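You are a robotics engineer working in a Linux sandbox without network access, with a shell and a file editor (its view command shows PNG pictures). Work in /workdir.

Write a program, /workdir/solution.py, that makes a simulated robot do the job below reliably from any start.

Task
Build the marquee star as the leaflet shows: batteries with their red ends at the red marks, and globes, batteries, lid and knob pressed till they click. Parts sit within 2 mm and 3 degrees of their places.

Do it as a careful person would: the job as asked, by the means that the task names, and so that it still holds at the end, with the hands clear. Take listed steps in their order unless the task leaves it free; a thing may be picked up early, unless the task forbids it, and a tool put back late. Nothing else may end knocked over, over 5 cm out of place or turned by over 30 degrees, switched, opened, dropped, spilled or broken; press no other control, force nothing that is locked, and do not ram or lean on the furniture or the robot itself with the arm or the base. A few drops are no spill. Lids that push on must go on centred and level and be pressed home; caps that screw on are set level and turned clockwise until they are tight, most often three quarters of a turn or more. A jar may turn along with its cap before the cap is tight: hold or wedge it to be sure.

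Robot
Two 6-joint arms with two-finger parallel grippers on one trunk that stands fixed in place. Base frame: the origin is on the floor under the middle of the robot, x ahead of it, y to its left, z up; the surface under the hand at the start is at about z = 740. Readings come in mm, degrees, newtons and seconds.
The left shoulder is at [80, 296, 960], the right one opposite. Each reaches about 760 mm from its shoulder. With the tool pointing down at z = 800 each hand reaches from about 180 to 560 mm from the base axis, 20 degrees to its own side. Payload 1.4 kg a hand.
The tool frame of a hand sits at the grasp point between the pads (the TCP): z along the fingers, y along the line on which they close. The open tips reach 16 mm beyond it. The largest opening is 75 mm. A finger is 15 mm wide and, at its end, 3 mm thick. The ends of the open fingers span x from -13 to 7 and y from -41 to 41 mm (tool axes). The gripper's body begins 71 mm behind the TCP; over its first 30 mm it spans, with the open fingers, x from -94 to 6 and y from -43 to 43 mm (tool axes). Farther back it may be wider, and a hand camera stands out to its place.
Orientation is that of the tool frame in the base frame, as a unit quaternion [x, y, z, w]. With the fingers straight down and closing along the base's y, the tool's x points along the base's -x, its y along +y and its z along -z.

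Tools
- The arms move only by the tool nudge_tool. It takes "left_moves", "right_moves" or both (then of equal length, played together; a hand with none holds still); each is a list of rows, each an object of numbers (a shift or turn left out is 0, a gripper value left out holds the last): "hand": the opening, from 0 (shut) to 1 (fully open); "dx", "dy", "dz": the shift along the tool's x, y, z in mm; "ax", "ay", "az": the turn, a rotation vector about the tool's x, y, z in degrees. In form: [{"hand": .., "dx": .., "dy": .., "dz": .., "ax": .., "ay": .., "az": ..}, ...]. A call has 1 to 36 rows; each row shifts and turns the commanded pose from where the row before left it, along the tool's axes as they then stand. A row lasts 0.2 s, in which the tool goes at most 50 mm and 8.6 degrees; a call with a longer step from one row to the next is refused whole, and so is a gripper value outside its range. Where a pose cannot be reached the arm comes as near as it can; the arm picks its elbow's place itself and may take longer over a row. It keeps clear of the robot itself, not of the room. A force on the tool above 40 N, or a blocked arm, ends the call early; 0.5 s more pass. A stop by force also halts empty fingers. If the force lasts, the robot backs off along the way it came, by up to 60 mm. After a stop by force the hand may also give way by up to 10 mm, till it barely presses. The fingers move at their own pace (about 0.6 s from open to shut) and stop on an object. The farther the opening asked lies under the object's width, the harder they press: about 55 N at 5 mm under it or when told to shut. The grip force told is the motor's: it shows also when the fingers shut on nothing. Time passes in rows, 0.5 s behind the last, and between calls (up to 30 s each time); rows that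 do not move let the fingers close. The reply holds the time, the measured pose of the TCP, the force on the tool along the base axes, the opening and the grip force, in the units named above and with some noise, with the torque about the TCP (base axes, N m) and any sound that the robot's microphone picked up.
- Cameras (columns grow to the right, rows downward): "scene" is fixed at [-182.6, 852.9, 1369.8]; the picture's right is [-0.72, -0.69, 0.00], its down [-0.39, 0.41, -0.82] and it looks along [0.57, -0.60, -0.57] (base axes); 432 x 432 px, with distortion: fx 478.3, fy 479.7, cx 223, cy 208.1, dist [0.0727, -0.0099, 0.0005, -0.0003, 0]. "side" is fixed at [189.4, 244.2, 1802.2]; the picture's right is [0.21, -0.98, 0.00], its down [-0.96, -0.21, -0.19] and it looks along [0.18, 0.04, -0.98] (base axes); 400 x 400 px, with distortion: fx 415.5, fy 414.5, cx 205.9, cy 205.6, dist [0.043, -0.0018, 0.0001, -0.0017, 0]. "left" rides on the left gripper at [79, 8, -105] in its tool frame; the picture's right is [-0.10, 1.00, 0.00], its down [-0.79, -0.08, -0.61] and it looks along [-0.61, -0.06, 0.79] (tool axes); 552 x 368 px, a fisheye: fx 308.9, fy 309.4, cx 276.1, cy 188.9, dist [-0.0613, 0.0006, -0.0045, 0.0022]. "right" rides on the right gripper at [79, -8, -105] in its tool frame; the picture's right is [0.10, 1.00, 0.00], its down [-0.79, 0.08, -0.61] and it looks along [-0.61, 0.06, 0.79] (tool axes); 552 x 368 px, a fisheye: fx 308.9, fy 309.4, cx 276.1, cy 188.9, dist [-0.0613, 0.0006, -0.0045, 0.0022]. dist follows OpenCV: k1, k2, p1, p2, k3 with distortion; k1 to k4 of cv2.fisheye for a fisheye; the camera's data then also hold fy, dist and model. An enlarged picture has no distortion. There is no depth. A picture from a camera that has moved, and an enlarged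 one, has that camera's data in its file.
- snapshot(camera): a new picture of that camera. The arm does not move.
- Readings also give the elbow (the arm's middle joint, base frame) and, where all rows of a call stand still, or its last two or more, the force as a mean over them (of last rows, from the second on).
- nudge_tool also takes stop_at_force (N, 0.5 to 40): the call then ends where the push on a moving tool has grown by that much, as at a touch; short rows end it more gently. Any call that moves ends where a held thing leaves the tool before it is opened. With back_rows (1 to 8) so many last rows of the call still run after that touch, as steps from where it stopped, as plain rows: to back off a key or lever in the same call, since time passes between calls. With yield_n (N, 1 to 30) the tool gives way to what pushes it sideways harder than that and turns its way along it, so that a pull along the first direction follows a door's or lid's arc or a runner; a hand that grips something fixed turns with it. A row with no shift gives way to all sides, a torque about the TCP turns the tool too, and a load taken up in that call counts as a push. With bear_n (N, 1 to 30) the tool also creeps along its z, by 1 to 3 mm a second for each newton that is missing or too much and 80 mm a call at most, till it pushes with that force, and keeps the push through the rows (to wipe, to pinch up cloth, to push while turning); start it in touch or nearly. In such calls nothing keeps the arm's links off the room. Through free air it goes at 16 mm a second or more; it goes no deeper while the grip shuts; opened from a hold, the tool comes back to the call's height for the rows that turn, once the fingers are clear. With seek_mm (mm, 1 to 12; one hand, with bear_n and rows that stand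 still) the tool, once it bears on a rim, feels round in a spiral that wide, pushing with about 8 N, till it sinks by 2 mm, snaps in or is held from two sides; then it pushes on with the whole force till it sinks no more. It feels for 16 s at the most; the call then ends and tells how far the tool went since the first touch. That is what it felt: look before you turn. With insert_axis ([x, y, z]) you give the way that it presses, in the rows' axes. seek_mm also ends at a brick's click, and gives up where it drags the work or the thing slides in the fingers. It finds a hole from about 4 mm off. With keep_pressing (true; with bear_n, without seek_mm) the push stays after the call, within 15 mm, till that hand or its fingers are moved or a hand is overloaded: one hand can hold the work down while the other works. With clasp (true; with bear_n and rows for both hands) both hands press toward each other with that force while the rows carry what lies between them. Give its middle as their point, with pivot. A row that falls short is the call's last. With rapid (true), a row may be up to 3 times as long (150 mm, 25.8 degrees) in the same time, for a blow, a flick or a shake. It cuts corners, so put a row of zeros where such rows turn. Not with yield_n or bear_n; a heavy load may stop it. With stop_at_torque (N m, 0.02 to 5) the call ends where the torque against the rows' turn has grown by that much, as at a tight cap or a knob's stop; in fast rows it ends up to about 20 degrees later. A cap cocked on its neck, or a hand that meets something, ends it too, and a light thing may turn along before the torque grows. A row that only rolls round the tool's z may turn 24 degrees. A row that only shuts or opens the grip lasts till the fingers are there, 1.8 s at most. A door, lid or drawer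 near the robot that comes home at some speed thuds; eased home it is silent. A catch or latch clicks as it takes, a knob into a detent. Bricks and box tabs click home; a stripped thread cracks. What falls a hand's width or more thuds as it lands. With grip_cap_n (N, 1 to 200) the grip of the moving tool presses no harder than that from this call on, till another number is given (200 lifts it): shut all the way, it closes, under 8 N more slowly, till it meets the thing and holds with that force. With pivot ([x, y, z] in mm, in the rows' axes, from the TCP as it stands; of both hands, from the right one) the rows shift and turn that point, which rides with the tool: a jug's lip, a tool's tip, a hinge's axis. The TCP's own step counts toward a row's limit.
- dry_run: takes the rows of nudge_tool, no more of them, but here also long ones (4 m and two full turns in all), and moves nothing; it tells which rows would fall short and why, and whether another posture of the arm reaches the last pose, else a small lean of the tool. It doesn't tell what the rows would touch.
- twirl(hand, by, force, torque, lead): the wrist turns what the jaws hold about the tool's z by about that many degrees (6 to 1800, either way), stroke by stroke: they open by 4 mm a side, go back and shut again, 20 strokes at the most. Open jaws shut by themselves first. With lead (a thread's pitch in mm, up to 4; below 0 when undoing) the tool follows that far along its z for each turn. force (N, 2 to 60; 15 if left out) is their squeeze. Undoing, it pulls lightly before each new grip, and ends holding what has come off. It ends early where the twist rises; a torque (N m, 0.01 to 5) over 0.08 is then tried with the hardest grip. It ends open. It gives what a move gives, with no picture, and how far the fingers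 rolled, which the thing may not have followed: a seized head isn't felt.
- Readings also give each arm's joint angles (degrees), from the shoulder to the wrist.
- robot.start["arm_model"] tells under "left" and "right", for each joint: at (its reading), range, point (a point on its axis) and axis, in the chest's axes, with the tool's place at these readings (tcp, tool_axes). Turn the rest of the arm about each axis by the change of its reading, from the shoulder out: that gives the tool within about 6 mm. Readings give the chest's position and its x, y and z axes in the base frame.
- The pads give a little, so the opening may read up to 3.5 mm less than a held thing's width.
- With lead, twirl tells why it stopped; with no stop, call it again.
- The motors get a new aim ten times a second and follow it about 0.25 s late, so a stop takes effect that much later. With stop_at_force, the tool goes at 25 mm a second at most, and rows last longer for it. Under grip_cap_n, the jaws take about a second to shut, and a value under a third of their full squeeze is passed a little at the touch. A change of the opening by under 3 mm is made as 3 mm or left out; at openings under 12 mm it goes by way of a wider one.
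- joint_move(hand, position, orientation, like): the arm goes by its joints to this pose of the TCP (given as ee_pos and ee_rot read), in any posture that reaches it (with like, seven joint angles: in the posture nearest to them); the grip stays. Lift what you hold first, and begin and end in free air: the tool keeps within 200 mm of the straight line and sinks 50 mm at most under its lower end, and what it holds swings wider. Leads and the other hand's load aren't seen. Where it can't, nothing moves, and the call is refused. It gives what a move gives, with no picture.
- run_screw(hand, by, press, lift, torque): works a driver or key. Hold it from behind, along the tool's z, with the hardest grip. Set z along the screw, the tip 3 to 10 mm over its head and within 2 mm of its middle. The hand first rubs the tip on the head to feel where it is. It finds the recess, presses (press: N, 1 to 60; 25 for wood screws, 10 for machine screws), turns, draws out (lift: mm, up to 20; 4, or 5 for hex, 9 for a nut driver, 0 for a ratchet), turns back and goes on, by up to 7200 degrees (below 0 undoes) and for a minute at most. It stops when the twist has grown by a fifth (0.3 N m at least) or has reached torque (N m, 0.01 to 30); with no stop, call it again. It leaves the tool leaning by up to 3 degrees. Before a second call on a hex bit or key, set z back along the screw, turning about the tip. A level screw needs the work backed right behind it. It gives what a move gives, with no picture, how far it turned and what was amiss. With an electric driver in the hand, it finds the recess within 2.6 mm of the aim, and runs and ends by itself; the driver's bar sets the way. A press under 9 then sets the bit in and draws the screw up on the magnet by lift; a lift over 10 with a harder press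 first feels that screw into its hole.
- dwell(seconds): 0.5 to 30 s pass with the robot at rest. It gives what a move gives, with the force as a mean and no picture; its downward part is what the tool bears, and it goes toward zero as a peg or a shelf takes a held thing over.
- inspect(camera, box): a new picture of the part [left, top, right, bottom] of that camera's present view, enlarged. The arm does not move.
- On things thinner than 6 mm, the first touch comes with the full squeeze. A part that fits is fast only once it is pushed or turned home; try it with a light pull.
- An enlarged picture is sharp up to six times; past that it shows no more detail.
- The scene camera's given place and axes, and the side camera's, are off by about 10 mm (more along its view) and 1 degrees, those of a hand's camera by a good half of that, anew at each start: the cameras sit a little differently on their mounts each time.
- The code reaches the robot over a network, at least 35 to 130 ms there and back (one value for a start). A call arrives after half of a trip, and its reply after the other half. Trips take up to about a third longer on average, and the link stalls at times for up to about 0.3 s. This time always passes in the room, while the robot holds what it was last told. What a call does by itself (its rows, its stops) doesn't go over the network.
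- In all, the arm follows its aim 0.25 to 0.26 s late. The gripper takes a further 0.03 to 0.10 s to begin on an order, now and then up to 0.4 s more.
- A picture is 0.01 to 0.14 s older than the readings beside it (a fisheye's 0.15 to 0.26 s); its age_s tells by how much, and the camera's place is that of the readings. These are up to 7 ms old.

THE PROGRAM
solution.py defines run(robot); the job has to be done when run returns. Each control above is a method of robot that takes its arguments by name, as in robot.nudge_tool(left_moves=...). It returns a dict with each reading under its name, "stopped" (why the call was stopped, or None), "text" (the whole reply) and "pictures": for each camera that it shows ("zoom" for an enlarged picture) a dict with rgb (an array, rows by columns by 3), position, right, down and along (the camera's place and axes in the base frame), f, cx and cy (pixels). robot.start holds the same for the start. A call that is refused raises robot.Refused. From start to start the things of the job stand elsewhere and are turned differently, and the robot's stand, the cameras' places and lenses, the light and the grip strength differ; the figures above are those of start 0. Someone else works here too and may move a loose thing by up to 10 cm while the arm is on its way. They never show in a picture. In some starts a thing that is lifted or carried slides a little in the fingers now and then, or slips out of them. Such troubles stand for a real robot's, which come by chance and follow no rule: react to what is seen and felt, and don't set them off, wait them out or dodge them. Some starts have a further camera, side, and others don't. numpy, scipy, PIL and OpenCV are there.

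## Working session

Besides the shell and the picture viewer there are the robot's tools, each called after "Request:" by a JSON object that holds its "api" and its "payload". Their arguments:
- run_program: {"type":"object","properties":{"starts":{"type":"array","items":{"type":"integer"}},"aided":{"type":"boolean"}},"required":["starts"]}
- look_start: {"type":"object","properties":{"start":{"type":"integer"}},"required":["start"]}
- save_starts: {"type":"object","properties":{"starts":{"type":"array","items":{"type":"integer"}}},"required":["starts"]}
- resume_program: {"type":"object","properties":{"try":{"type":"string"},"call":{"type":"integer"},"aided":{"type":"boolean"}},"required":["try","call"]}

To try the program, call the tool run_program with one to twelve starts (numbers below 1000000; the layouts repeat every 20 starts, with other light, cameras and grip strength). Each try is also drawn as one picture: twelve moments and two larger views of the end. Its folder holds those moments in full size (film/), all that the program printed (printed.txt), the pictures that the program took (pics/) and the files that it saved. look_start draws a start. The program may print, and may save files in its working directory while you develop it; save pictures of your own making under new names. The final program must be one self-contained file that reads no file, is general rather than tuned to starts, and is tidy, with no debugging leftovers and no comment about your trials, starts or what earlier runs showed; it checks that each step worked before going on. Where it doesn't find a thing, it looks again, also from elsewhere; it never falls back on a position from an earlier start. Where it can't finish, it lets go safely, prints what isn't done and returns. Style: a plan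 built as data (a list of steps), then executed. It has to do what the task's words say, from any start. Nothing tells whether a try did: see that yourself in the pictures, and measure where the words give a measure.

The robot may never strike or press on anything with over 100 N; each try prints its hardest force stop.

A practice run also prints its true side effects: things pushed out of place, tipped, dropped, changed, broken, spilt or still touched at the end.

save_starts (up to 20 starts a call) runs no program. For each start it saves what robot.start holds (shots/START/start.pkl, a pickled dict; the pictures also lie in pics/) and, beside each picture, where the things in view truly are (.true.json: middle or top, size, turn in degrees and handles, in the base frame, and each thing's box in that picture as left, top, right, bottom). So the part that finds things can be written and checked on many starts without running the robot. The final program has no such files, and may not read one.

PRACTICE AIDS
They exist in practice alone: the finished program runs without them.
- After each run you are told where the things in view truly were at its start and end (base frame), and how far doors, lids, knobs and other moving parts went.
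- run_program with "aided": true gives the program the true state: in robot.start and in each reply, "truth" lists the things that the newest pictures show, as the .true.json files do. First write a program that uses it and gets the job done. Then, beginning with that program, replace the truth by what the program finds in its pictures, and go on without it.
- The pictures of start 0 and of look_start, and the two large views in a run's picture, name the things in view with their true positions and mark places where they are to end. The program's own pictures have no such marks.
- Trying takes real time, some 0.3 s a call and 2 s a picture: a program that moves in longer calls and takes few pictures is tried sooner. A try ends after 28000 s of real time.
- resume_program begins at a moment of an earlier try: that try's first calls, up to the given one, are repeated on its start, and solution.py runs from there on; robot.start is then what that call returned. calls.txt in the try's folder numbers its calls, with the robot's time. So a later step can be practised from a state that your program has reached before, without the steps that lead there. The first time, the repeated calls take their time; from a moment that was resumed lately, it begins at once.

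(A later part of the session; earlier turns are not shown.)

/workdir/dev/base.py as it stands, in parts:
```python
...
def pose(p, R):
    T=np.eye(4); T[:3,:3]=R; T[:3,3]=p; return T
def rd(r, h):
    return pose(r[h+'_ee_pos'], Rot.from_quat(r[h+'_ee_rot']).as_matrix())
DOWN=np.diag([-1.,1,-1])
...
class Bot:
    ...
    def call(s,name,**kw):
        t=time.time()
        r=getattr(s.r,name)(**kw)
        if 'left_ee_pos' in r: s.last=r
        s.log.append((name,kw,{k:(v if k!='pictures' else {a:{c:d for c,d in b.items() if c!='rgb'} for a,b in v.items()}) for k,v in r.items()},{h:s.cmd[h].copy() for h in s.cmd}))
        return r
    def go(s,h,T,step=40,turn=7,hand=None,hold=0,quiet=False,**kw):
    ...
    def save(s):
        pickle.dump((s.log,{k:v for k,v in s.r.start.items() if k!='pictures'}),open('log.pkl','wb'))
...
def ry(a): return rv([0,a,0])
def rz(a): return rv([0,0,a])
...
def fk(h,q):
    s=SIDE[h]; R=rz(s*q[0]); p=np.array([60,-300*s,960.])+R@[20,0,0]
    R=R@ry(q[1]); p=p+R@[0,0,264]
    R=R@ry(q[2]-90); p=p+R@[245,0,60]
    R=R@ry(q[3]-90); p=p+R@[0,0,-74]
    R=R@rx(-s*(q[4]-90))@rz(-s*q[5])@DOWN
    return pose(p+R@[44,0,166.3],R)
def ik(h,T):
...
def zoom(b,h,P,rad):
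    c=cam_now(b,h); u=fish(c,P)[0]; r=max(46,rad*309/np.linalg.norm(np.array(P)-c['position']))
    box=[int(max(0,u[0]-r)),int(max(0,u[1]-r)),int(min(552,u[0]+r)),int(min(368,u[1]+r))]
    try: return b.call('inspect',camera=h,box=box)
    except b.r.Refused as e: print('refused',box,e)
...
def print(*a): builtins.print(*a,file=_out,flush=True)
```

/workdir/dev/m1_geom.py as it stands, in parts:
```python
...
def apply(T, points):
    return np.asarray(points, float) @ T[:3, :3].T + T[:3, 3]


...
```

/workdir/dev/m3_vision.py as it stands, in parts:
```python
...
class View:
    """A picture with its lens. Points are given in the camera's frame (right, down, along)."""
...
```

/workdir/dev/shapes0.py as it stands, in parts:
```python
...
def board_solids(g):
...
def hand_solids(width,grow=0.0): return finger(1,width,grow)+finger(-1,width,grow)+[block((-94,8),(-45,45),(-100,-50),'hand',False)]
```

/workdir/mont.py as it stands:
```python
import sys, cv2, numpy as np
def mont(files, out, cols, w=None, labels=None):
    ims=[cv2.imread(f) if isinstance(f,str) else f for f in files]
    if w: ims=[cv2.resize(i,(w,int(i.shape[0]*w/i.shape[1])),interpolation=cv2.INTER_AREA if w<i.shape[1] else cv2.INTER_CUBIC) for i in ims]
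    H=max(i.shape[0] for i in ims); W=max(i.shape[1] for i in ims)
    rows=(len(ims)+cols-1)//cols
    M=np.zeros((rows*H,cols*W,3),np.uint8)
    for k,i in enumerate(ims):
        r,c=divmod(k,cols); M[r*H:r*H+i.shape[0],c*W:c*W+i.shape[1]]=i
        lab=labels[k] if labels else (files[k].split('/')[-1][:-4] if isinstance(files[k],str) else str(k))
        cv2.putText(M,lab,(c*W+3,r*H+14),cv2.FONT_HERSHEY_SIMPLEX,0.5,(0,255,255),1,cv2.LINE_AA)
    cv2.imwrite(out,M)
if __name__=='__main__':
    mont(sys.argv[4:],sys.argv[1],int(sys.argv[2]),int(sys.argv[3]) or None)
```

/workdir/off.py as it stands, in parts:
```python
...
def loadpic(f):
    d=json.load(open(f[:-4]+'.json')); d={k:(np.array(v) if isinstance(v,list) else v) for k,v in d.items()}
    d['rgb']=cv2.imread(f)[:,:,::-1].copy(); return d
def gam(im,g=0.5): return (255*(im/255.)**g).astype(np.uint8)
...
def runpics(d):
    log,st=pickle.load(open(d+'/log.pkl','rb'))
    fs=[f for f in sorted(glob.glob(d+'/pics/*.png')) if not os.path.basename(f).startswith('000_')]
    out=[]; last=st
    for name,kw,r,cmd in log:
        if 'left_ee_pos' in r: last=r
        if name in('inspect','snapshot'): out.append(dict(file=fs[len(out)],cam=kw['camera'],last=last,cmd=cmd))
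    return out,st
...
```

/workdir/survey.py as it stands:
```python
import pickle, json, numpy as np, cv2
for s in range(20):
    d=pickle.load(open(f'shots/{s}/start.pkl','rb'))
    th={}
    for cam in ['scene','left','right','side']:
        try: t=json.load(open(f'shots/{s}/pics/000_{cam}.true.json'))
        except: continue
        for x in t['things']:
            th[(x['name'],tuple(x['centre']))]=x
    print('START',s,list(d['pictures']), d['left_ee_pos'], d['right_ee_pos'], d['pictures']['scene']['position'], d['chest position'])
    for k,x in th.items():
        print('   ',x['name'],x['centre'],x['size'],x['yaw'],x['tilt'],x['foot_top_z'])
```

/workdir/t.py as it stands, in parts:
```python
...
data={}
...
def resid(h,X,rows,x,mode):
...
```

```bash
cd /workdir; cat runs/006_start11/out.txt | cut -c1-220 | head -45; cat >> t.py <<'E'
print('----')
for key in [('runs/006_start3','right'),('runs/006_start11','right')]:
    X,rows=data[key]; h='right'; mode='sag glash'
    f=lambda x:np.r_[(resid(h,X,rows,x,mode)/[.6,.6,.6,.25,.25,.2]).ravel(),x/prior]
    s=least_squares(f,np.zeros(42),loss='cauchy'); x=s.x; R=resid(h,X,rows,x,mode)
    print(x[:12])
    for r,e in zip(rows,R): print(e,'q',r['q'].round(),'qc-q',r['qc']-r['q'],round(r['share'],2))
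E
sed -i "s/^for mode in \[.*/for mode in []:/" t.py; python t.py | sed -n '/----/,$p'
```

```text
T0 1798132887.6605139
1 right t 1.6 cmd [ 260. -380.  960.] err [ 1.5 -1.   0. ] rot [-0.11  0.46 -0.11] F [2.2, -0.1, 1.5] w 75.0 None []
2 left t 3.1 cmd [354.76  64.31 864.62] err [-1.96 -3.51  3.38] rot [-0.44 -0.13  0.14] F [-1.0, -0.5, 0.0] w 75.0 None []
4 left t 4.6 cmd [306.26  58.35 828.07] err [ 1.94 -2.05  2.83] rot [-0.34 -0.81 -0.89] F [-1.3, 0.2, 0.5] w 75.0 None []
6 left t 6.2 cmd [362.41  26.68 898.06] err [ 0.69 -0.38 -5.46] rot [ 0.63  0.27 -0.28] F [2.5, -2.2, -0.4] w 75.0 None []
8 left t 7.6 cmd [361.96  -2.26 834.25] err [2.14 0.96 0.75] rot [ 0.18 -0.77 -0.15] F [-2.9, 2.1, -0.7] w 75.0 None []
10 left t 9.3 cmd [426.96  17.78 846.16] err [-0.16  2.32 -7.06] rot [1.25 0.47 0.44] F [2.9, -1.2, -0.8] w 75.0 None []
12 left t 10.9 cmd [429.89  52.5  862.1 ] err [-2.49 -2.   -3.7 ] rot [ 0.05  0.74 -0.54] F [2.4, -0.9, -0.7] w 75.0 None []
14 left t 12.5 cmd [282.71  -3.36 859.12] err [-1.31  2.26 -4.72] rot [ 0.08  0.61 -0.22] F [0.0, -0.3, -0.1] w 75.0 None []
16 left t 13.9 cmd [313.85  21.06 862.78] err [ 0.15  0.84 -2.68] rot [ 0.52 -0.09  0.25] F [1.6, -1.7, 0.5] w 75.0 None []
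18 left t 15.4 cmd [315.56 -39.36 846.9 ] err [1.34 3.56 1.8 ] rot [ 0.21 -0.46  0.31] F [-1.8, 2.4, 0.6] w 75.0 None []
22 left t 17.3 cmd [255.78 -76.87 899.35] err [ 0.52  0.07 -5.15] rot [ 0.58  0.48 -0.19] F [0.8, -2.1, 0.0] w 75.0 None []
24 left t 20.0 cmd [230.62 131.63 841.29] err [ 3.98 -1.73  3.21] rot [-0.02 -0.85  0.32] F [-0.6, -0.5, 1.2] w 75.0 None []
26 left t 22.0 cmd [338.72  96.56 839.04] err [-3.52  3.64  1.46] rot [0.08 0.56 0.38] F [-1.0, 2.1, 0.0] w 75.0 None []
28 left t 23.4 cmd [301.24 131.36 914.07] err [ 1.76 -1.36  1.83] rot [-0.1  -0.36  0.03] F [0.2, -1.1, -0.1] w 75.0 None []
30 left t 24.7 cmd [339.99 165.71 881.81] err [-2.39  1.79 -0.61] rot [ 0.2  -0.16  0.12] F [-0.5, -0.2, 0.1] w 75.0 None []
32 left t 26.3 cmd [324.52 171.29 854.23] err [-1.12  1.11  0.17] rot [-0.33  0.13 -0.21] F [-1.3, 0.8, 1.0] w 75.0 None []
36 left t 27.9 cmd [395.56 152.3  898.12] err [-3.36  1.7   1.98] rot [-0.   -0.5  -0.18] F [-2.4, 1.8, -1.4] w 75.0 None []
38 left t 29.7 cmd [461.32 132.47 877.6 ] err [-1.62  1.53  2.1 ] rot [ 0.42 -0.62  0.2 ] F [-6.2, 1.0, 0.0] w 75.0 None []
40 left t 32.0 cmd [334.05  66.62 830.66] err [-1.75  0.38 -0.76] rot [-0.42  0.17 -0.07] F [-0.5, 0.6, 0.0] w 75.0 None []
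42 left t 35.3 cmd [260. 400. 960.] err [-1.3 -0.3 -1.3] rot [0.46 0.34 0.  ] F [-2.5, -1.1, -2.0] w 75.0 None []
43 right t 37.9 cmd [253.33 -12.66 917.16] err [-1.53 -1.24 -0.66] rot [-0.14  0.02  0.13] F [-0.9, -2.2, 0.7] w 75.0 None []
45 right t 39.3 cmd [297.7   19.68 838.24] err [-0.7  -0.38  2.46] rot [ 0.64 -0.17 -0.35] F [-1.6, -2.5, 0.7] w 75.0 None []
47 right t 40.7 cmd [359.44  52.68 848.01] err [-0.94 -0.08  0.89] rot [-0.27 -0.38 -0.11] F [-4.0, -4.0, -0.5] w 75.0 None []
49 right t 42.2 cmd [260.78  19.17 854.33] err [-0.98 -0.47 -3.03] rot [-0.44  0.64  0.16] F [-0.3, 0.7, -0.2] w 75.0 None []
51 right t 43.6 cmd [333.16 -53.53 900.29] err [-0.16 -1.97 -3.39] rot [-0.51  0.02 -0.16] F [-1.2, -0.4, -1.2] w 75.0 None []
53 right t 45.2 cmd [368.61 -56.14 901.12] err [-0.11 -1.06 -4.42] rot [-0.21  0.63  0.12] F [1.9, 2.4, 0.6] w 75.0 None []
55 right t 46.9 cmd [302.34 -34.1  883.94] err [ 2.26 -1.3   1.96] rot [ 0.46 -0.65 -0.29] F [-0.7, -1.3, 0.4] w 75.0 None []
57 right t 48.7 cmd [291.85 -38.87 882.37] err [-0.25 -1.73 -3.37] rot [-0.16  0.77 -0.46] F [0.7, 2.2, -0.2] w 75.0 None []
59 right t 50.7 cmd [435.58 -69.81 879.72] err [-2.28 -2.19 -0.72] rot [-0.47 -0.02  0.03] F [-4.3, -1.6, -0.8] w 75.0 None []
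63 right t 52.1 cmd [452.21 -75.17 890.97] err [-2.91 -2.03 -8.67] rot [-1.01  0.95  0.49] F [-4.5, -1.0, -2.0] w 75.0 None []
65 right t 53.2 cmd [452.88 -53.41 876.85] err [ 0.52 -4.29  1.95] rot [-0.03 -1.03 -0.26] F [-5.2, -2.9, -0.4] w 75.0 None []
67 right t 55.2 cmd [353.18 -43.59 846.49] err [ 1.42 -0.61 -2.79] rot [-0.16  0.66  0.23] F [4.0, 1.2, -0.4] w 75.0 None []
69 right t 57.0 cmd [300.07  81.55 845.26] err [-1.27 -1.45  3.24] rot [ 0.54 -0.12  0.65] F [-0.8, -2.0, -0.3] w 75.0 None []
71 right t 58.5 cmd [330.45  98.96 891.73] err [-3.75  0.54  1.97] rot [ 0.24 -0.19  0.65] F [-2.0, -2.9, -0.7] w 75.0 None []
73 right t 59.9 cmd [356.02 159.6  920.42] err [-0.82  1.2   4.18] rot [ 0.14 -0.5   0.33] F [-2.0, -3.9, -1.4] w 75.0 None []
77 right t 61.5 cmd [340.6  102.42 836.26] err [3.2  4.18 7.94] rot [ 0.99 -1.17 -0.08] F [2.7, 2.0, 0.1] w 75.0 None []
79 right t 62.8 cmd [335.87  69.19 914.72] err [ 0.03  2.71 -0.02] rot [ 0.06 -0.57 -0.08] F [0.9, 2.1, 0.9] w 75.0 None []
81 right t 65.0 cmd [248.13  44.61 904.28] err [-1.23 -1.81 -3.28] rot [-0.63  0.83  0.17] F [-0.1, 2.4, 0.4] w 75.0 None []
end 142.0037784576416
----
[-1.01  0.38 -2.61  3.8  -1.12 -0.48 -1.59 -0.6   4.52 -0.01  0.19  0.24]
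[-0.25 -0.48  0.08  0.   -0.17  0.11] q [ 54.  12. 112.  32. 104.  65.] qc-q [-0.1   0.8  -0.16 -0.87  0.12  0.13] 0.96
[-0.   -0.02 -0.01 -0.03  0.15  0.04] q [ 41.  23. 115.  12.  91.  50.] qc-q [-0.32  0.92 -1.01  0.23 -0.42 -0.36] 0.96
[-1.62  0.8   0.8   0.11  0.    0.01] q [49. 51. 52. 60. 90. 48.] qc-q [ 0.34  0.55 -0.48  0.16  0.03  0.01] 0.96
[-0.01  0.03 -0.04 -0.01 -0.06  0.01] q [30. 45. 72. 53. 71. 53.] qc-q [ 0.05 -0.34 -0.04 -0.24 -0.47  0.23] 0.97
[ 0.37  0.02 -0.37  0.03 -0.35 -0.25] q [58. 60. 42. 69. 95. 97.] qc-q [ 0.01 -0.23  1.68 -1.23  0.48  0.23] 0.96
[ 0.15 -1.54 -0.13  0.05 -0.03  0.  ] q [ 64.  58.  54.  62. 104.  30.] qc-q [ 0.18 -0.69  0.   -0.19  0.25 -0.2 ] 0.91
[ 1.99 -0.28  0.4  -0.02 -0.14 -0.05] q [ 64.  32.  94.  37. 115.  10.] qc-q [-0.23 -1.19  0.48 -0.02  0.46 -0.37] 0.95
[-0.22  0.11 -0.14 -0.05 -0.04  0.07] q [ 54.  31.  94.  29. 104. -10.] qc-q [-0.26  0.46 -0.46  0.2  -0.62 -0.33] 0.95
[ 4.49 -0.11 -2.04 -0.21 -0.73 -0.09] q [ 54.  40.  75.  41. 103. -32.] qc-q [-0.23  0.67 -0.28  0.18  0.16 -0.07] 0.97
[-9.98 12.96 15.39  1.71  1.38 -0.07] q [ 52.  62.  31.  70. 108. -56.] qc-q [-0.29  0.83 -1.35  0.32  0.55 -0.29] 0.9
[-0.22  5.72  1.38  0.02 -0.33 -0.25] q [ 52.  70.  31.  74. 104. -58.] qc-q [-0.09  2.05 -4.14  2.32 -0.33 -0.28] 0.92
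[ 17.33  -9.22 -27.35  -1.36  -2.51   0.08] q [ 61.  59.  55.  70. 109. -28.] qc-q [-0.06 -1.86  0.79 -0.94  0.35  0.36] 0.87
[ 1.76 -0.09 -4.78  0.07  0.24  0.08] q [ 60.  41.  86.  59. 115. -15.] qc-q [-0.15 -0.37  0.64 -0.25  0.51  0.41] 0.98
[ 0.4   0.34 -0.1  -0.06 -0.13  0.05] q [ 53.  40.  74.  62. 114. -12.] qc-q [-0.06  0.96 -0.53  0.58 -0.4   0.43] 0.99
[ 0.01 -0.08  0.3   0.17  0.03 -0.05] q [54. 39. 74. 64. 98. -4.] qc-q [ 0.23 -0.98  0.82 -0.13 -0.21  0.66] 0.99
[-0.73  1.23 -2.15  0.18  0.31 -0.18] q [47. 39. 81. 58. 77. -0.] qc-q [-0.13  0.72  0.3  -0.13 -0.39  0.32] 0.97
[-11.93  25.77  24.43   3.27   1.64   0.12] q [ 30.  57.  34.  75.  75. -39.] qc-q [-0.27  2.57 -2.12  1.58 -0.38 -0.36] 0.95
[  0.03   1.02  -0.71   3.57   0.06  -2.92   2.83 -10.31   4.24   0.18   0.17  -0.37]
[-0.05  0.28 -0.2  -0.18 -0.04  0.02] q [ 47.  12. 108.  47.  81.  39.] qc-q [-0.14  0.27 -0.48  0.09 -0.12 -0.  ] 0.99
[-0.14 -0.51  0.19 -0.28  0.15 -0.  ] q [50. 36. 88. 50. 90. 31.] qc-q [ 0.05  0.91 -0.95  0.63  0.22 -0.22] 0.98
[-0.15 -0.2  -0.65 -0.03 -0.02 -0.  ] q [43. 54. 58. 64. 74.  8.] qc-q [-0.21  0.56 -0.7   0.34 -0.47 -0.29] 0.92
[-0.35 -0.8   0.94  0.02  0.47  0.13] q [56. 43. 76. 66. 89.  9.] qc-q [ 0.02 -0.82  0.47 -0.44  0.22  0.11] 0.94
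[ 0.68 -1.51  0.06 -0.09 -0.08  0.21] q [ 38.  38.  75.  73.  78. -20.] qc-q [ 0.09 -0.11 -0.65  0.46 -0.35 -0.09] 0.95
[ 0.05  0.97 -0.27  0.02  0.09  0.12] q [ 41.  25.  93.  48.  93. -16.] qc-q [ 0.17 -0.62 -0.08  0.04  0.31  0.24] 0.98
[ 0.23 -0.19 -0.09 -0.2   0.09  0.01] q [ 50.  26.  93.  57.  87. -31.] qc-q [ 0.31  0.68 -0.5   0.56 -0.2  -0.07] 0.98
[-1.86  0.05  2.87 -0.11  0.37 -0.01] q [ 65.  22. 108.  45. 115. -46.] qc-q [ 0.44 -0.46  0.11 -0.25  0.68 -0.1 ] 0.98
[-2.78  2.64  2.7   0.5   0.48  0.18] q [ 29.  50.  55.  79.  71. -62.] qc-q [-0.08  0.68 -1.48  0.53 -0.43 -0.17] 0.98
[ 0.01 -0.26 -0.16 -0.04  0.17  0.17] q [ 23.  50.  57.  75.  58. -60.] qc-q [-0.08 -1.02 -0.16 -0.43 -0.55  0.45] 0.97
[ 0.06  0.29 -0.51 -0.3   0.05 -0.13] q [ 24.  54.  50.  77.  57. -60.] qc-q [ 0.37  1.83 -2.66  1.6  -0.48  0.19] 0.97
[ 0.13 -0.14 -0.59  0.01  0.01 -0.05] q [ 32.  20. 118.  15.  69.   1.] qc-q [ 0.29 -1.06  0.77 -0.64  0.48  0.43] 0.96
[-0.06  1.17  1.14 -0.14  0.07 -0.16] q [ 58.  31.  97.  31. 103.  50.] qc-q [ 0.07  1.02 -1.05  0.7   0.34  0.69] 0.94
[ 1.03 -0.09  0.49 -0.3  -0.17 -0.08] q [ 56.  35.  79.  48. 104.  69.] qc-q [-0.41  0.71 -0.79  0.48  0.01  0.21] 0.95
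[-0.29  1.77  1.15 -0.13  0.1  -0.06] q [54. 48. 51. 61. 95. 83.] qc-q [-0.23  0.29  0.31 -0.04 -0.23  0.29] 0.94
[ 0.81 -1.53 -2.43 -0.43 -0.04 -0.  ] q [46. 52. 64. 55. 77. 60.] qc-q [-0.15  0.67  0.46  0.34 -0.26 -0.26] 0.88
[ 0.3   0.52  0.09 -0.11 -0.02 -0.01] q [43. 39. 71. 59. 72. 54.] qc-q [-0.43  0.01  0.16  0.45 -0.49 -0.48] 0.96
[-0.31  2.56  3.91  0.01  0.09 -0.1 ] q [ 70.  24.  95.  52. 122.  58.] qc-q [ 0.18 -0.42 -0.03 -0.26  0.53  0.37] 0.94
```

```bash
cd /workdir; cat > t.py <<'E'
exec(open('off.py').read())
d='runs/004_start0/pics/'
mont([gam(cv2.imread(d+f+'_zoom.png'),g) for f,g in (('022',.7),('024',.7),('028',.45),('032',.7),('034',.7),('031',.7))],'v/a.png',3,600)
E
python t.py; python survey.py | grep -E "START|globe " | grep -v tray | awk '{ if ($1=="START") printf("\nS%s:",$2); else printf(" %s%s%s%s y%s t%s |",substr($1,1,1),$3,$4,$5,$9,$10)}' | sed 's/\.0//g'
```

```text
S0: w[502,121,758] y145 t90 | p[514,41,758] y-167 t90 | w[557,-65,758] y-52 t95 | w[472,50,761] y-89 t0 | p[454,-2,758] y62 t90 |
S1: w[469,-4,752] y-16 t90 | p[423,-192,761] y-98 t0 | w[426,-255,758] y151 t93 | w[411,-135,758] y-60 t90 | p[363,-219,761] y-98 t0 |
S2: w[502,-97,758] y119 t90 | p[509,-123,758] y-59 t90 | w[566,-335,752] y-103 t90 | w[485,-145,761] y-86 t0 | p[489,-215,761] y-86 t0 |
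S3: w[608,-108,758] y151 t90 | p[589,-163,758] y88 t90 | w[565,-358,753] y-13 t130 | w[553,-105,758] y138 t90 | p[528,-205,758] y-132 t90 |
S4: w[492,0,758] y-103 t90 | p[547,-9,758] y-163 t90 | w[535,-163,758] y102 t90 | w[471,-38,761] y-88 t0 | p[473,-108,761] y-88 t0 |
S5: w[482,-61,759] y-147 t97 | p[561,-174,752] y2 t90 | w[512,-393,752] y83 t90 | w[404,-137,758] y-161 t90 | p[446,-203,758] y99 t90 |
S6: w[561,-114,761] y-79 t0 | p[545,-189,758] y29 t90 | w[616,-233,759] y-134 t96 | w[514,-135,758] y57 t90 | p[495,-291,758] y141 t90 |
S7: w[529,69,758] y-58 t90 | p[576,26,758] y-7 t90 | w[572,-76,758] y15 t90 | w[488,124,758] y-34 t95 | p[469,-16,758] y-34 t90 |
S8: w[607,36,758] y83 t90 | p[579,-3,761] y-95 t0 | w[543,-76,758] y-154 t90 | w[531,21,758] y154 t90 | p[488,-24,758] y-104 t90 |
S9: w[463,-26,758] y-92 t90 | p[482,-98,758] y84 t90 | w[464,-182,758] y-29 t90 | w[438,-99,761] y-89 t0 | p[434,-225,758] y-7 t90 |
S10: w[498,-8,758] y79 t90 | p[486,-108,761] y-94 t0 | w[459,-187,758] y-91 t90 | w[446,-36,758] y141 t90 | p[445,-110,758] y89 t90 |
S11: w[542,-136,758] y-139 t90 | p[530,-226,761] y-90 t0 | w[595,-309,752] y-30 t90 | w[481,-160,758] y139 t90 | p[494,-286,758] y-133 t90 |
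S12: w[551,76,759] y-46 t96 | p[605,-14,758] y-24 t90 | w[570,-63,758] y-29 t90 | w[521,31,758] y-64 t90 | p[513,-21,758] y87 t90 |
S13: w[509,-61,758] y-19 t90 | p[490,-105,758] y151 t90 | w[547,-162,752] y-138 t90 | w[438,-41,758] y29 t90 | p[433,-227,758] y113 t90 |
S14: w[561,29,758] y-157 t90 | p[540,-25,761] y-85 t0 | w[616,-185,752] y74 t90 | w[491,-20,758] y30 t90 | p[482,-97,758] y-101 t90 |
S15: w[526,-12,758] y130 t90 | p[532,-85,758] y9 t90 | w[631,-160,752] y-173 t90 | w[449,-52,758] y-48 t90 | p[479,-227,758] y41 t90 |
S16: w[403,-19,758] y83 t90 | p[451,-126,759] y-118 t97 | w[404,-228,758] y86 t90 | w[374,-73,761] y-98 t0 | p[374,-114,758] y98 t90 |
S17: w[462,69,758] y72 t90 | p[513,-46,752] y-155 t90 | w[533,-120,752] y121 t78 | w[397,16,758] y93 t90 | p[392,-37,758] y77 t90 |
S18: w[493,-5,758] y121 t90 | p[571,-151,752] y53 t78 | w[494,-211,758] y156 t90 | w[430,-23,758] y85 t90 | p[429,-112,758] y2 t90 |
S19: w[537,-103,758] y89 t90 | p[528,-199,761] y-84 t0 | w[523,-250,758] y46 t90 | w[454,-133,758] y-107 t90 | p[429,-231,758] y7 t90 |
```

View /workdir/v/a.png

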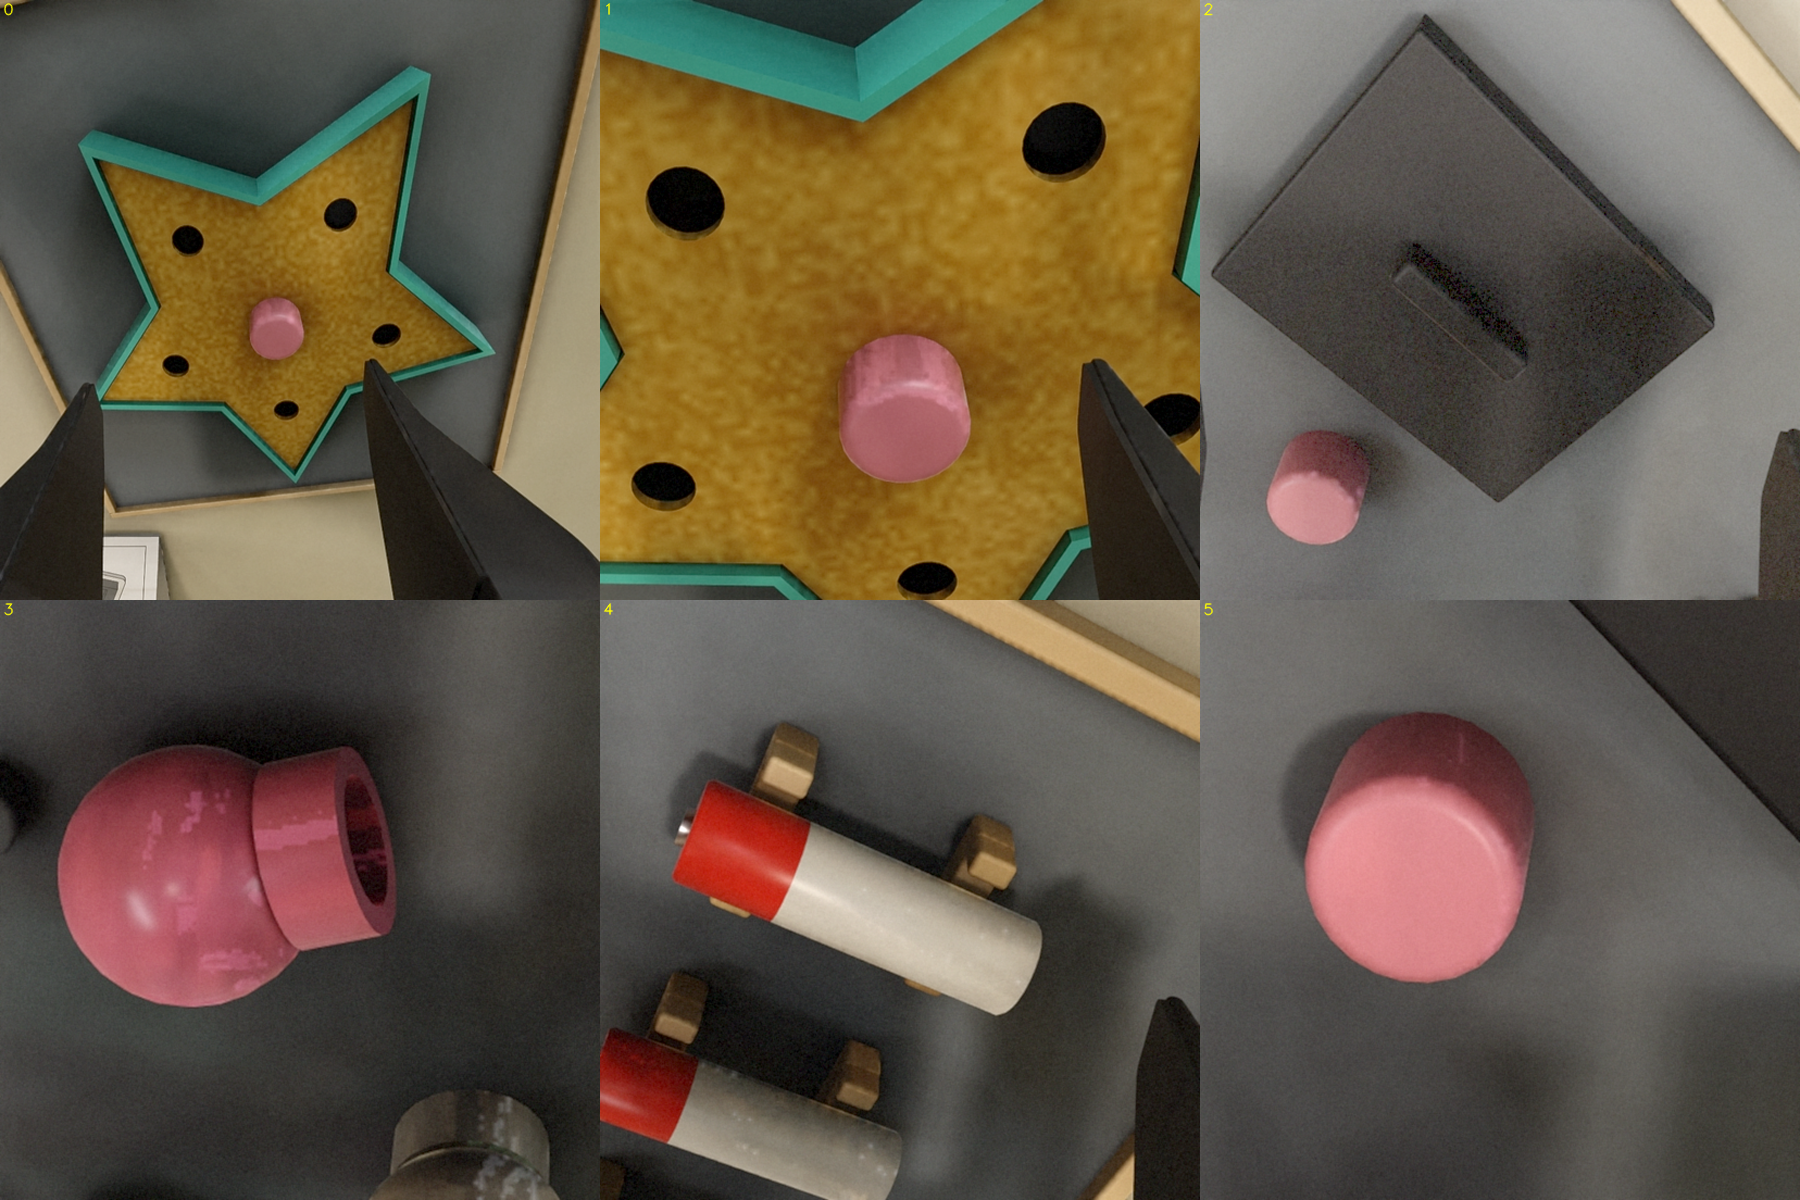

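```bash
cd /workdir; cat > dev/e5.py <<'E'
def run(robot):
    b=Bot(robot); t0=time.time()
    tr={t['name']:t for t in robot.start['truth']}
    C=np.array(tr['star backboard']['centre'])
    h='left'
    b.go('right',pose([260,-380,960],DOWN))
    # fingers against the table
    b.go(h,pose([C[0]-170,C[1]+140,800],rz(0)@DOWN),hold=2)
    for w in (1,0.6,0.33,0.1):
        b.call('nudge_tool',left_moves=[{'hand':w}]+[{'dx':0}]*4)
        b.call('inspect',camera=h,box=[150,110,370,330])
        if w==1: b.call('snapshot',camera=h)
    b.call('nudge_tool',left_moves=[{'hand':1}])
    T=pose(C+[-90,0,75],rz(-20)@ry(-10)@DOWN)
    b.go(h,T,hold=3)
    q0=ik(h,T); q=q0.copy()
    print('MARK',len(b.log))
    for j in range(6):
        for k in [1]*6+[-1]*12+[1]*8+[-2]:
            q[j]+=0.25*k
            b.go(h,fk(h,q),hold=1,quiet=True)
            if j in (0,4): zoom(b,h,C,120)
    print('MARK',len(b.log))
    # pressing on the table
    P=np.array([C[0]-40,C[1]+150,800.])
    b.go(h,pose(P+[0,0,30],DOWN),hand=0,hold=3)
    b.go(h,pose(P,DOWN),hold=3)
    for mode in ('stop','bear'):
        if mode=='stop':
            r=b.call('nudge_tool',left_moves=[{'dz':4}]*20,stop_at_force=6)
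        else:
            r=b.call('nudge_tool',left_moves=[{'dx':0}]*25,bear_n=15)
        print(r['text'][:900])
        for k in range(8):
            r=b.call('nudge_tool',left_moves=[{'dz':1.5},{'dx':0},{'dx':0}])
            print(r['left_ee_pos'],r['left_wrist_force'],r['stopped'])
            if r['stopped']: break
        for k in range(8):
            r=b.call('nudge_tool',left_moves=[{'dz':-4},{'dx':0},{'dx':0}])
            print(r['left_ee_pos'],r['left_wrist_force'],r['stopped'])
    print('end',time.time()-t0)
    b.save()
E
cat dev/base.py dev/e5.py > solution.py
```

```text
(no output)
```

Request:
{"api": "run_program", "payload": {"starts": [0,3], "aided": true}}

```text
start 0: the program ran to its end; ended at 233 s after 265 calls; force stops 0; side effects: none; picture: runs/007_start0/film.png
truly, at the start (base frame, mm): star backboard middle [445.0, 291.0, 751.0], turned -96.0 degrees; glitter liner middle [444.0, 577.0, 775.0], turned -83.0 degrees; star rim middle [445.0, 577.0, 759.0], turned -83.0 degrees; white globe middle [502.0, 121.0, 758.0], turned 145.0 degrees; pink globe middle [514.0, 41.0, 758.0], turned -167.0 degrees; white globe middle [557.0, -65.0, 758.0], turned -52.0 degrees; white globe middle [472.0, 50.0, 761.0], turned -89.0 degrees; pink globe middle [454.0, -2.0, 758.0], turned 62.0 degrees; battery middle [333.0, 72.0, 760.0], turned -89.0 degrees; battery middle [377.0, 73.0, 760.0], turned -89.0 degrees; battery middle [421.0, 74.0, 760.0], turned -89.0 degrees; battery lid middle [356.0, -42.0, 755.0], turned -89.0 degrees; dimmer knob middle [408.0, -34.0, 754.0], turned -69.0 degrees; globe tray middle [433.0, 14.0, 749.0], turned -89.0 degrees; star tray middle [439.0, 577.0, 753.0], turned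 -83.0 degrees; marquee leaflet middle [713.0, 282.0, 873.0], turned -92.0 degrees
truly, at the end (base frame, mm): star backboard middle [445.0, 291.0, 751.0], turned -96.0 degrees; glitter liner middle [444.0, 577.0, 775.0], turned -83.0 degrees; star rim middle [445.0, 577.0, 759.0], turned -83.0 degrees; white globe middle [502.0, 121.0, 758.0], turned 145.0 degrees; pink globe middle [514.0, 41.0, 758.0], turned -167.0 degrees; white globe middle [557.0, -65.0, 758.0], turned -52.0 degrees; white globe middle [472.0, 50.0, 761.0], turned -89.0 degrees; pink globe middle [454.0, -2.0, 758.0], turned 62.0 degrees; battery middle [333.0, 72.0, 760.0], turned -89.0 degrees; battery middle [377.0, 73.0, 760.0], turned -89.0 degrees; battery middle [421.0, 74.0, 760.0], turned -89.0 degrees; battery lid middle [356.0, -42.0, 755.0], turned -89.0 degrees; dimmer knob middle [408.0, -34.0, 754.0], turned -69.0 degrees; star tray middle [439.0, 577.0, 753.0], turned -83.0 degrees; marquee leaflet middle [713.0, 282.0, 873.0], turned -92.0 degrees; folded teal t-shirt middle [630.0, -355.0, 771.0], turned -89.0 degrees

start 3: the program ran to its end; ended at 222 s after 265 calls; force stops 0; side effects: ms left is still touched; picture: runs/007_start3/film.png
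truly, at the start (base frame, mm): star backboard middle [468.0, 95.0, 751.0], turned -90.0 degrees; glitter liner middle [477.0, 374.0, 781.0], turned -77.0 degrees; star rim middle [489.0, 380.0, 759.0], turned -124.0 degrees; white globe middle [608.0, -108.0, 758.0], turned 151.0 degrees; pink globe middle [589.0, -163.0, 758.0], turned 88.0 degrees; white globe middle [565.0, -358.0, 753.0], turned -13.0 degrees; white globe middle [553.0, -105.0, 758.0], turned 138.0 degrees; pink globe middle [528.0, -205.0, 758.0], turned -132.0 degrees; battery middle [396.0, -135.0, 760.0], turned -90.0 degrees; battery middle [440.0, -135.0, 760.0], turned -90.0 degrees; battery middle [484.0, -135.0, 760.0], turned -90.0 degrees; battery lid middle [404.0, -233.0, 755.0], turned 14.0 degrees; dimmer knob middle [472.0, -222.0, 754.0], turned 98.0 degrees; globe tray middle [495.0, -195.0, 749.0], turned -90.0 degrees; star tray middle [474.0, 374.0, 753.0], turned -82.0 degrees; marquee leaflet middle [757.0, 88.0, 873.0], turned -89.0 degrees
truly, at the end (base frame, mm): star backboard middle [468.0, 95.0, 751.0], turned -90.0 degrees; glitter liner middle [478.0, 374.0, 781.0], turned -77.0 degrees; star rim middle [489.0, 380.0, 759.0], turned -124.0 degrees; white globe middle [608.0, -108.0, 758.0], turned 151.0 degrees; pink globe middle [589.0, -163.0, 758.0], turned 88.0 degrees; white globe middle [565.0, -358.0, 753.0], turned -13.0 degrees; white globe middle [553.0, -105.0, 758.0], turned 138.0 degrees; pink globe middle [528.0, -205.0, 758.0], turned -132.0 degrees; battery middle [396.0, -135.0, 760.0], turned -90.0 degrees; battery middle [440.0, -135.0, 760.0], turned -90.0 degrees; battery middle [484.0, -135.0, 760.0], turned -90.0 degrees; battery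 lid middle [404.0, -233.0, 755.0], turned 14.0 degrees; dimmer knob middle [472.0, -222.0, 754.0], turned 98.0 degrees; star tray middle [475.0, 374.0, 753.0], turned -82.0 degrees; marquee leaflet middle [757.0, 88.0, 873.0], turned -89.0 degrees; globe tray middle [495.0, -195.0, 749.0], turned -90.0 degrees
```

```bash
cd /workdir; sed -n '5,200p' runs/007_start0/out.txt | cut -c1-400; cat > t.py <<'E'
exec(open('off.py').read())
import matplotlib; matplotlib.use('Agg'); import matplotlib.pyplot as plt
g,items=pickle.load(open('cal1.pkl','rb'))
S=board_solids(g)
fig,ax=plt.subplots(2,6,figsize=(20,7))
for a,run in zip(ax,('runs/007_start0','runs/007_start3')):
    log,st=pickle.load(open(run+'/log.pkl','rb'))
    marks=[int(l.split()[1]) for l in open(run+'/out.txt') if l.startswith('MARK')]
    L=[(ik('left',c['left']),ik('left',rd(r,'left'))) for n,kw,r,c in log[marks[0]-1:marks[1]] if n=='nudge_tool']
    QC=np.array([l[0] for l in L]); Q=np.array([l[1] for l in L])
    pics=[p for p in runpics(run)[0]][5:]
    tr={t['name']:t for t in st['truth']}['star backboard']
    B=pose(np.r_[tr['centre'][:2],743],rz(tr['yaw']))@pose([0,25.85,0])
    Ms=[];M=None
    for p in pics:
        v=View(loadpic(p['file']))
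        if M is None:
            M=inv(v.read)@B
            for k in range(2): M=Fit(v,S,M,[30,30,30,5,5,5],[(hand_solids(75),inv(v.read)@rd(p['last'],'left'))],reach=25 if k==0 else 4).place
        f=Fit(v,S,M,[10,10,10,2,2,2],[(hand_solids(75),inv(v.read)@rd(p['last'],'left'))],reach=5); M=f.place; Ms.append(M)
    for j in range(6):
        s=slice(27*j,27*j+28)
        a[j].plot(QC[s,j]-QC[0,j],Q[s,j]-QC[0,j],'.-'); a[j].grid(); a[j].set_title(f'J{j+1}')
        if j in (0,4):
            mm=Ms[27*(j//4):27*(j//4)+27]
            # true joint change from the motion of the camera
            X=inv(rd(pics[0]['last'],'left'))@View(loadpic(pics[0]['file'])).read
            q1=Q[27*j+1]; e=np.zeros(6); e[j]=1
            D1=inv(fk('left',q1)@X)@fk('left',q1+e)@X
            pts=np.array([[0,0,0],[80,0,0],[0,-100,0.]])
            ref=apply(mm[0],pts); d=(apply(inv(D1),ref)-ref).ravel()
            a[j].plot(QC[27*j+1:27*j+28,j]-QC[0,j],[q1[j]-QC[0,j]+(apply(m,pts)-ref).ravel()@d/(d@d) for m in mm],'r.-')
plt.tight_layout(); plt.savefig('v/a.png',dpi=80)
E
python t.py
```

```text
MARK 229
230 left t 184.1 cmd [405. 441. 830.] err [-0.9 -1.6  1.7] rot [ 0.   -0.46 -0.11] F [-2.7, -0.4, -0.1] w 0.0 None []
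231 left t 185.5 cmd [405. 441. 800.] err [ 1.4 -0.8  3.3] rot [ 0.23 -0.8  -0.11] F [0.2, 0.2, 0.7] w 0.0 None []
time_s: 188.7
left_ee_pos: [403.0, 439.9, 766.5]
left_ee_rot: [0.001, 1.0, -0.001, -0.002]
left_wrist_force: [-1.3, 0.2, 0.5]
left_wrist_torque: [0.0, 0.04, -0.04]
left_width: 0.0
left_grip_force: 42.9
left_joint angles: [-19.9, 44.3, 0.0, 93.8, 42.1, 89.9, -20.0]
left_elbow: [251.9, 369.8, 1149.2]
right_ee_pos: [259.6, -381.5, 959.4]
right_ee_rot: [0.001, 1.0, -0.003, 0.001]
right_wrist_force: [-0.6, -0.2, 0.6]
right_wrist_torque: [-0.03, 0.01, 0.0]
right_width: 74.9
right_grip_force: 0.0
right_joint angles: [-18.3, -3.3, 0.0, 112.5, 70.6, 90.4, -18.2]
right_elbow: [65.0, -301.9, 1224.0]
left joints allow a turn about the tool's z of: [100.0, -140.0]
chest position: [-0.0, 0.0, 960.0]
chest axes: [[1.0, 0.0, 0.0], [0.0, 1.0, 0.0], [0.0, 0.0, 1.0]]
stopped in row 13 (left hand): the force on the tool changed by as much as was asked; the commanded pose now lies on the row's line, as far a
[404.1, 440.7, 766.3] [-1.1, -0.4, 0.4] None
[405.2, 440.8, 765.9] [0.2, -0.4, 0.8] None
[405.6, 441.0, 765.7] [-0.6, -0.5, 1.2] None
[405.8, 440.8, 765.3] [-0.3, -0.5, 0.6] None
[405.5, 440.4, 764.3] [0.1, -0.4, 0.3] None
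[405.1, 440.6, 763.2] [-1.5, -0.5, 1.3] None
[405.5, 440.8, 762.6] [-1.2, -0.5, 1.0] None
[405.4, 440.4, 760.7] [-0.4, -1.3, 1.9] None
[405.7, 439.7, 760.9] [0.6, -0.3, 0.5] None
[405.2, 439.7, 761.4] [1.5, 0.5, -1.0] None
[402.4, 439.0, 761.8] [1.3, 0.3, -0.8] None
[402.0, 438.4, 764.5] [0.3, -0.9, -0.8] None
[400.4, 437.3, 768.2] [-1.2, -0.1, -1.6] None
[400.7, 438.1, 771.5] [0.2, -0.1, -1.5] None
[401.2, 438.1, 776.1] [-0.3, 0.5, -0.6] None
[401.3, 438.2, 780.6] [1.1, 0.2, -1.3] None
time_s: 213.4
left_ee_pos: [408.7, 439.7, 754.4]
left_ee_rot: [-0.001, 1.0, -0.004, 0.005]
left_wrist_force: [-1.9, -2.2, 15.0]
left_mean force: [-1.63, -1.13, 10.4]
left_wrist_torque: [-0.05, -0.01, -0.01]
left_width: 0.0
left_grip_force: 42.4
left_joint angles: [-19.8, 46.1, 0.0, 93.5, 39.9, 89.4, -19.7]
left_elbow: [258.0, 371.0, 1142.8]
right_ee_pos: [259.6, -381.5, 959.4]
right_ee_rot: [0.001, 1.0, -0.003, 0.001]
right_wrist_force: [0.4, 0.4, -0.4]
right_mean force: [0.15, 0.07, -0.05]
right_wrist_torque: [0.02, -0.03, 0.0]
right_width: 74.9
right_grip_force: 0.0
right_joint angles: [-18.3, -3.3, 0.0, 112.5, 70.6, 90.4, -18.2]
right_elbow: [65.0, -301.9, 1224.0]
left joints allow a turn about the tool's z of: [100.0, -140.0]
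chest position: [-0.2, -0.2, 960.0]
chest axes: [[1.0, 0.0, 0.0002], [0.0, 1.0, 0.0003], [-0.0002, -0.0003, 1.0]]
[408.8, 439.5, 754.3] [-3.0, -1.1, 16.4] None
[408.7, 439.8, 754.2] [-1.2, -2.0, 16.3] None
[408.8, 439.7, 754.1] [-2.7, -2.0, 17.1] None
[408.8, 439.7, 754.0] [-3.1, -1.2, 17.6] None
[408.8, 439.7, 753.9] [-3.2, -1.9, 19.3] None
[408.8, 439.7, 753.9] [-2.8, -0.9, 18.9] None
[408.6, 440.3, 754.0] [-3.4, -3.0, 21.5] None
[408.7, 440.2, 753.9] [-2.8, -2.0, 22.0] None
[408.7, 440.1, 754.1] [-2.3, -0.9, 19.7] None
[408.8, 440.0, 754.3] [-0.4, -1.6, 18.0] None
[408.8, 439.5, 754.5] [1.7, -1.1, 15.7] None
[408.8, 439.5, 754.7] [0.5, -0.5, 14.2] None
[408.7, 439.7, 755.0] [1.4, -0.1, 12.2] None
[408.6, 440.0, 755.2] [1.6, 0.4, 9.8] None
[408.6, 439.7, 755.3] [2.3, 0.3, 9.4] None
[408.7, 439.5, 755.6] [2.1, -0.3, 7.9] None
end 337.4569790363312Traceback (most recent call last):
  File "/workdir/t.py", line 2, in <module>
    import matplotlib; matplotlib.use('Agg'); import matplotlib.pyplot as plt
    ^^^^^^^^^^^^^^^^^
ModuleNotFoundError: No module named 'matplotlib'
```

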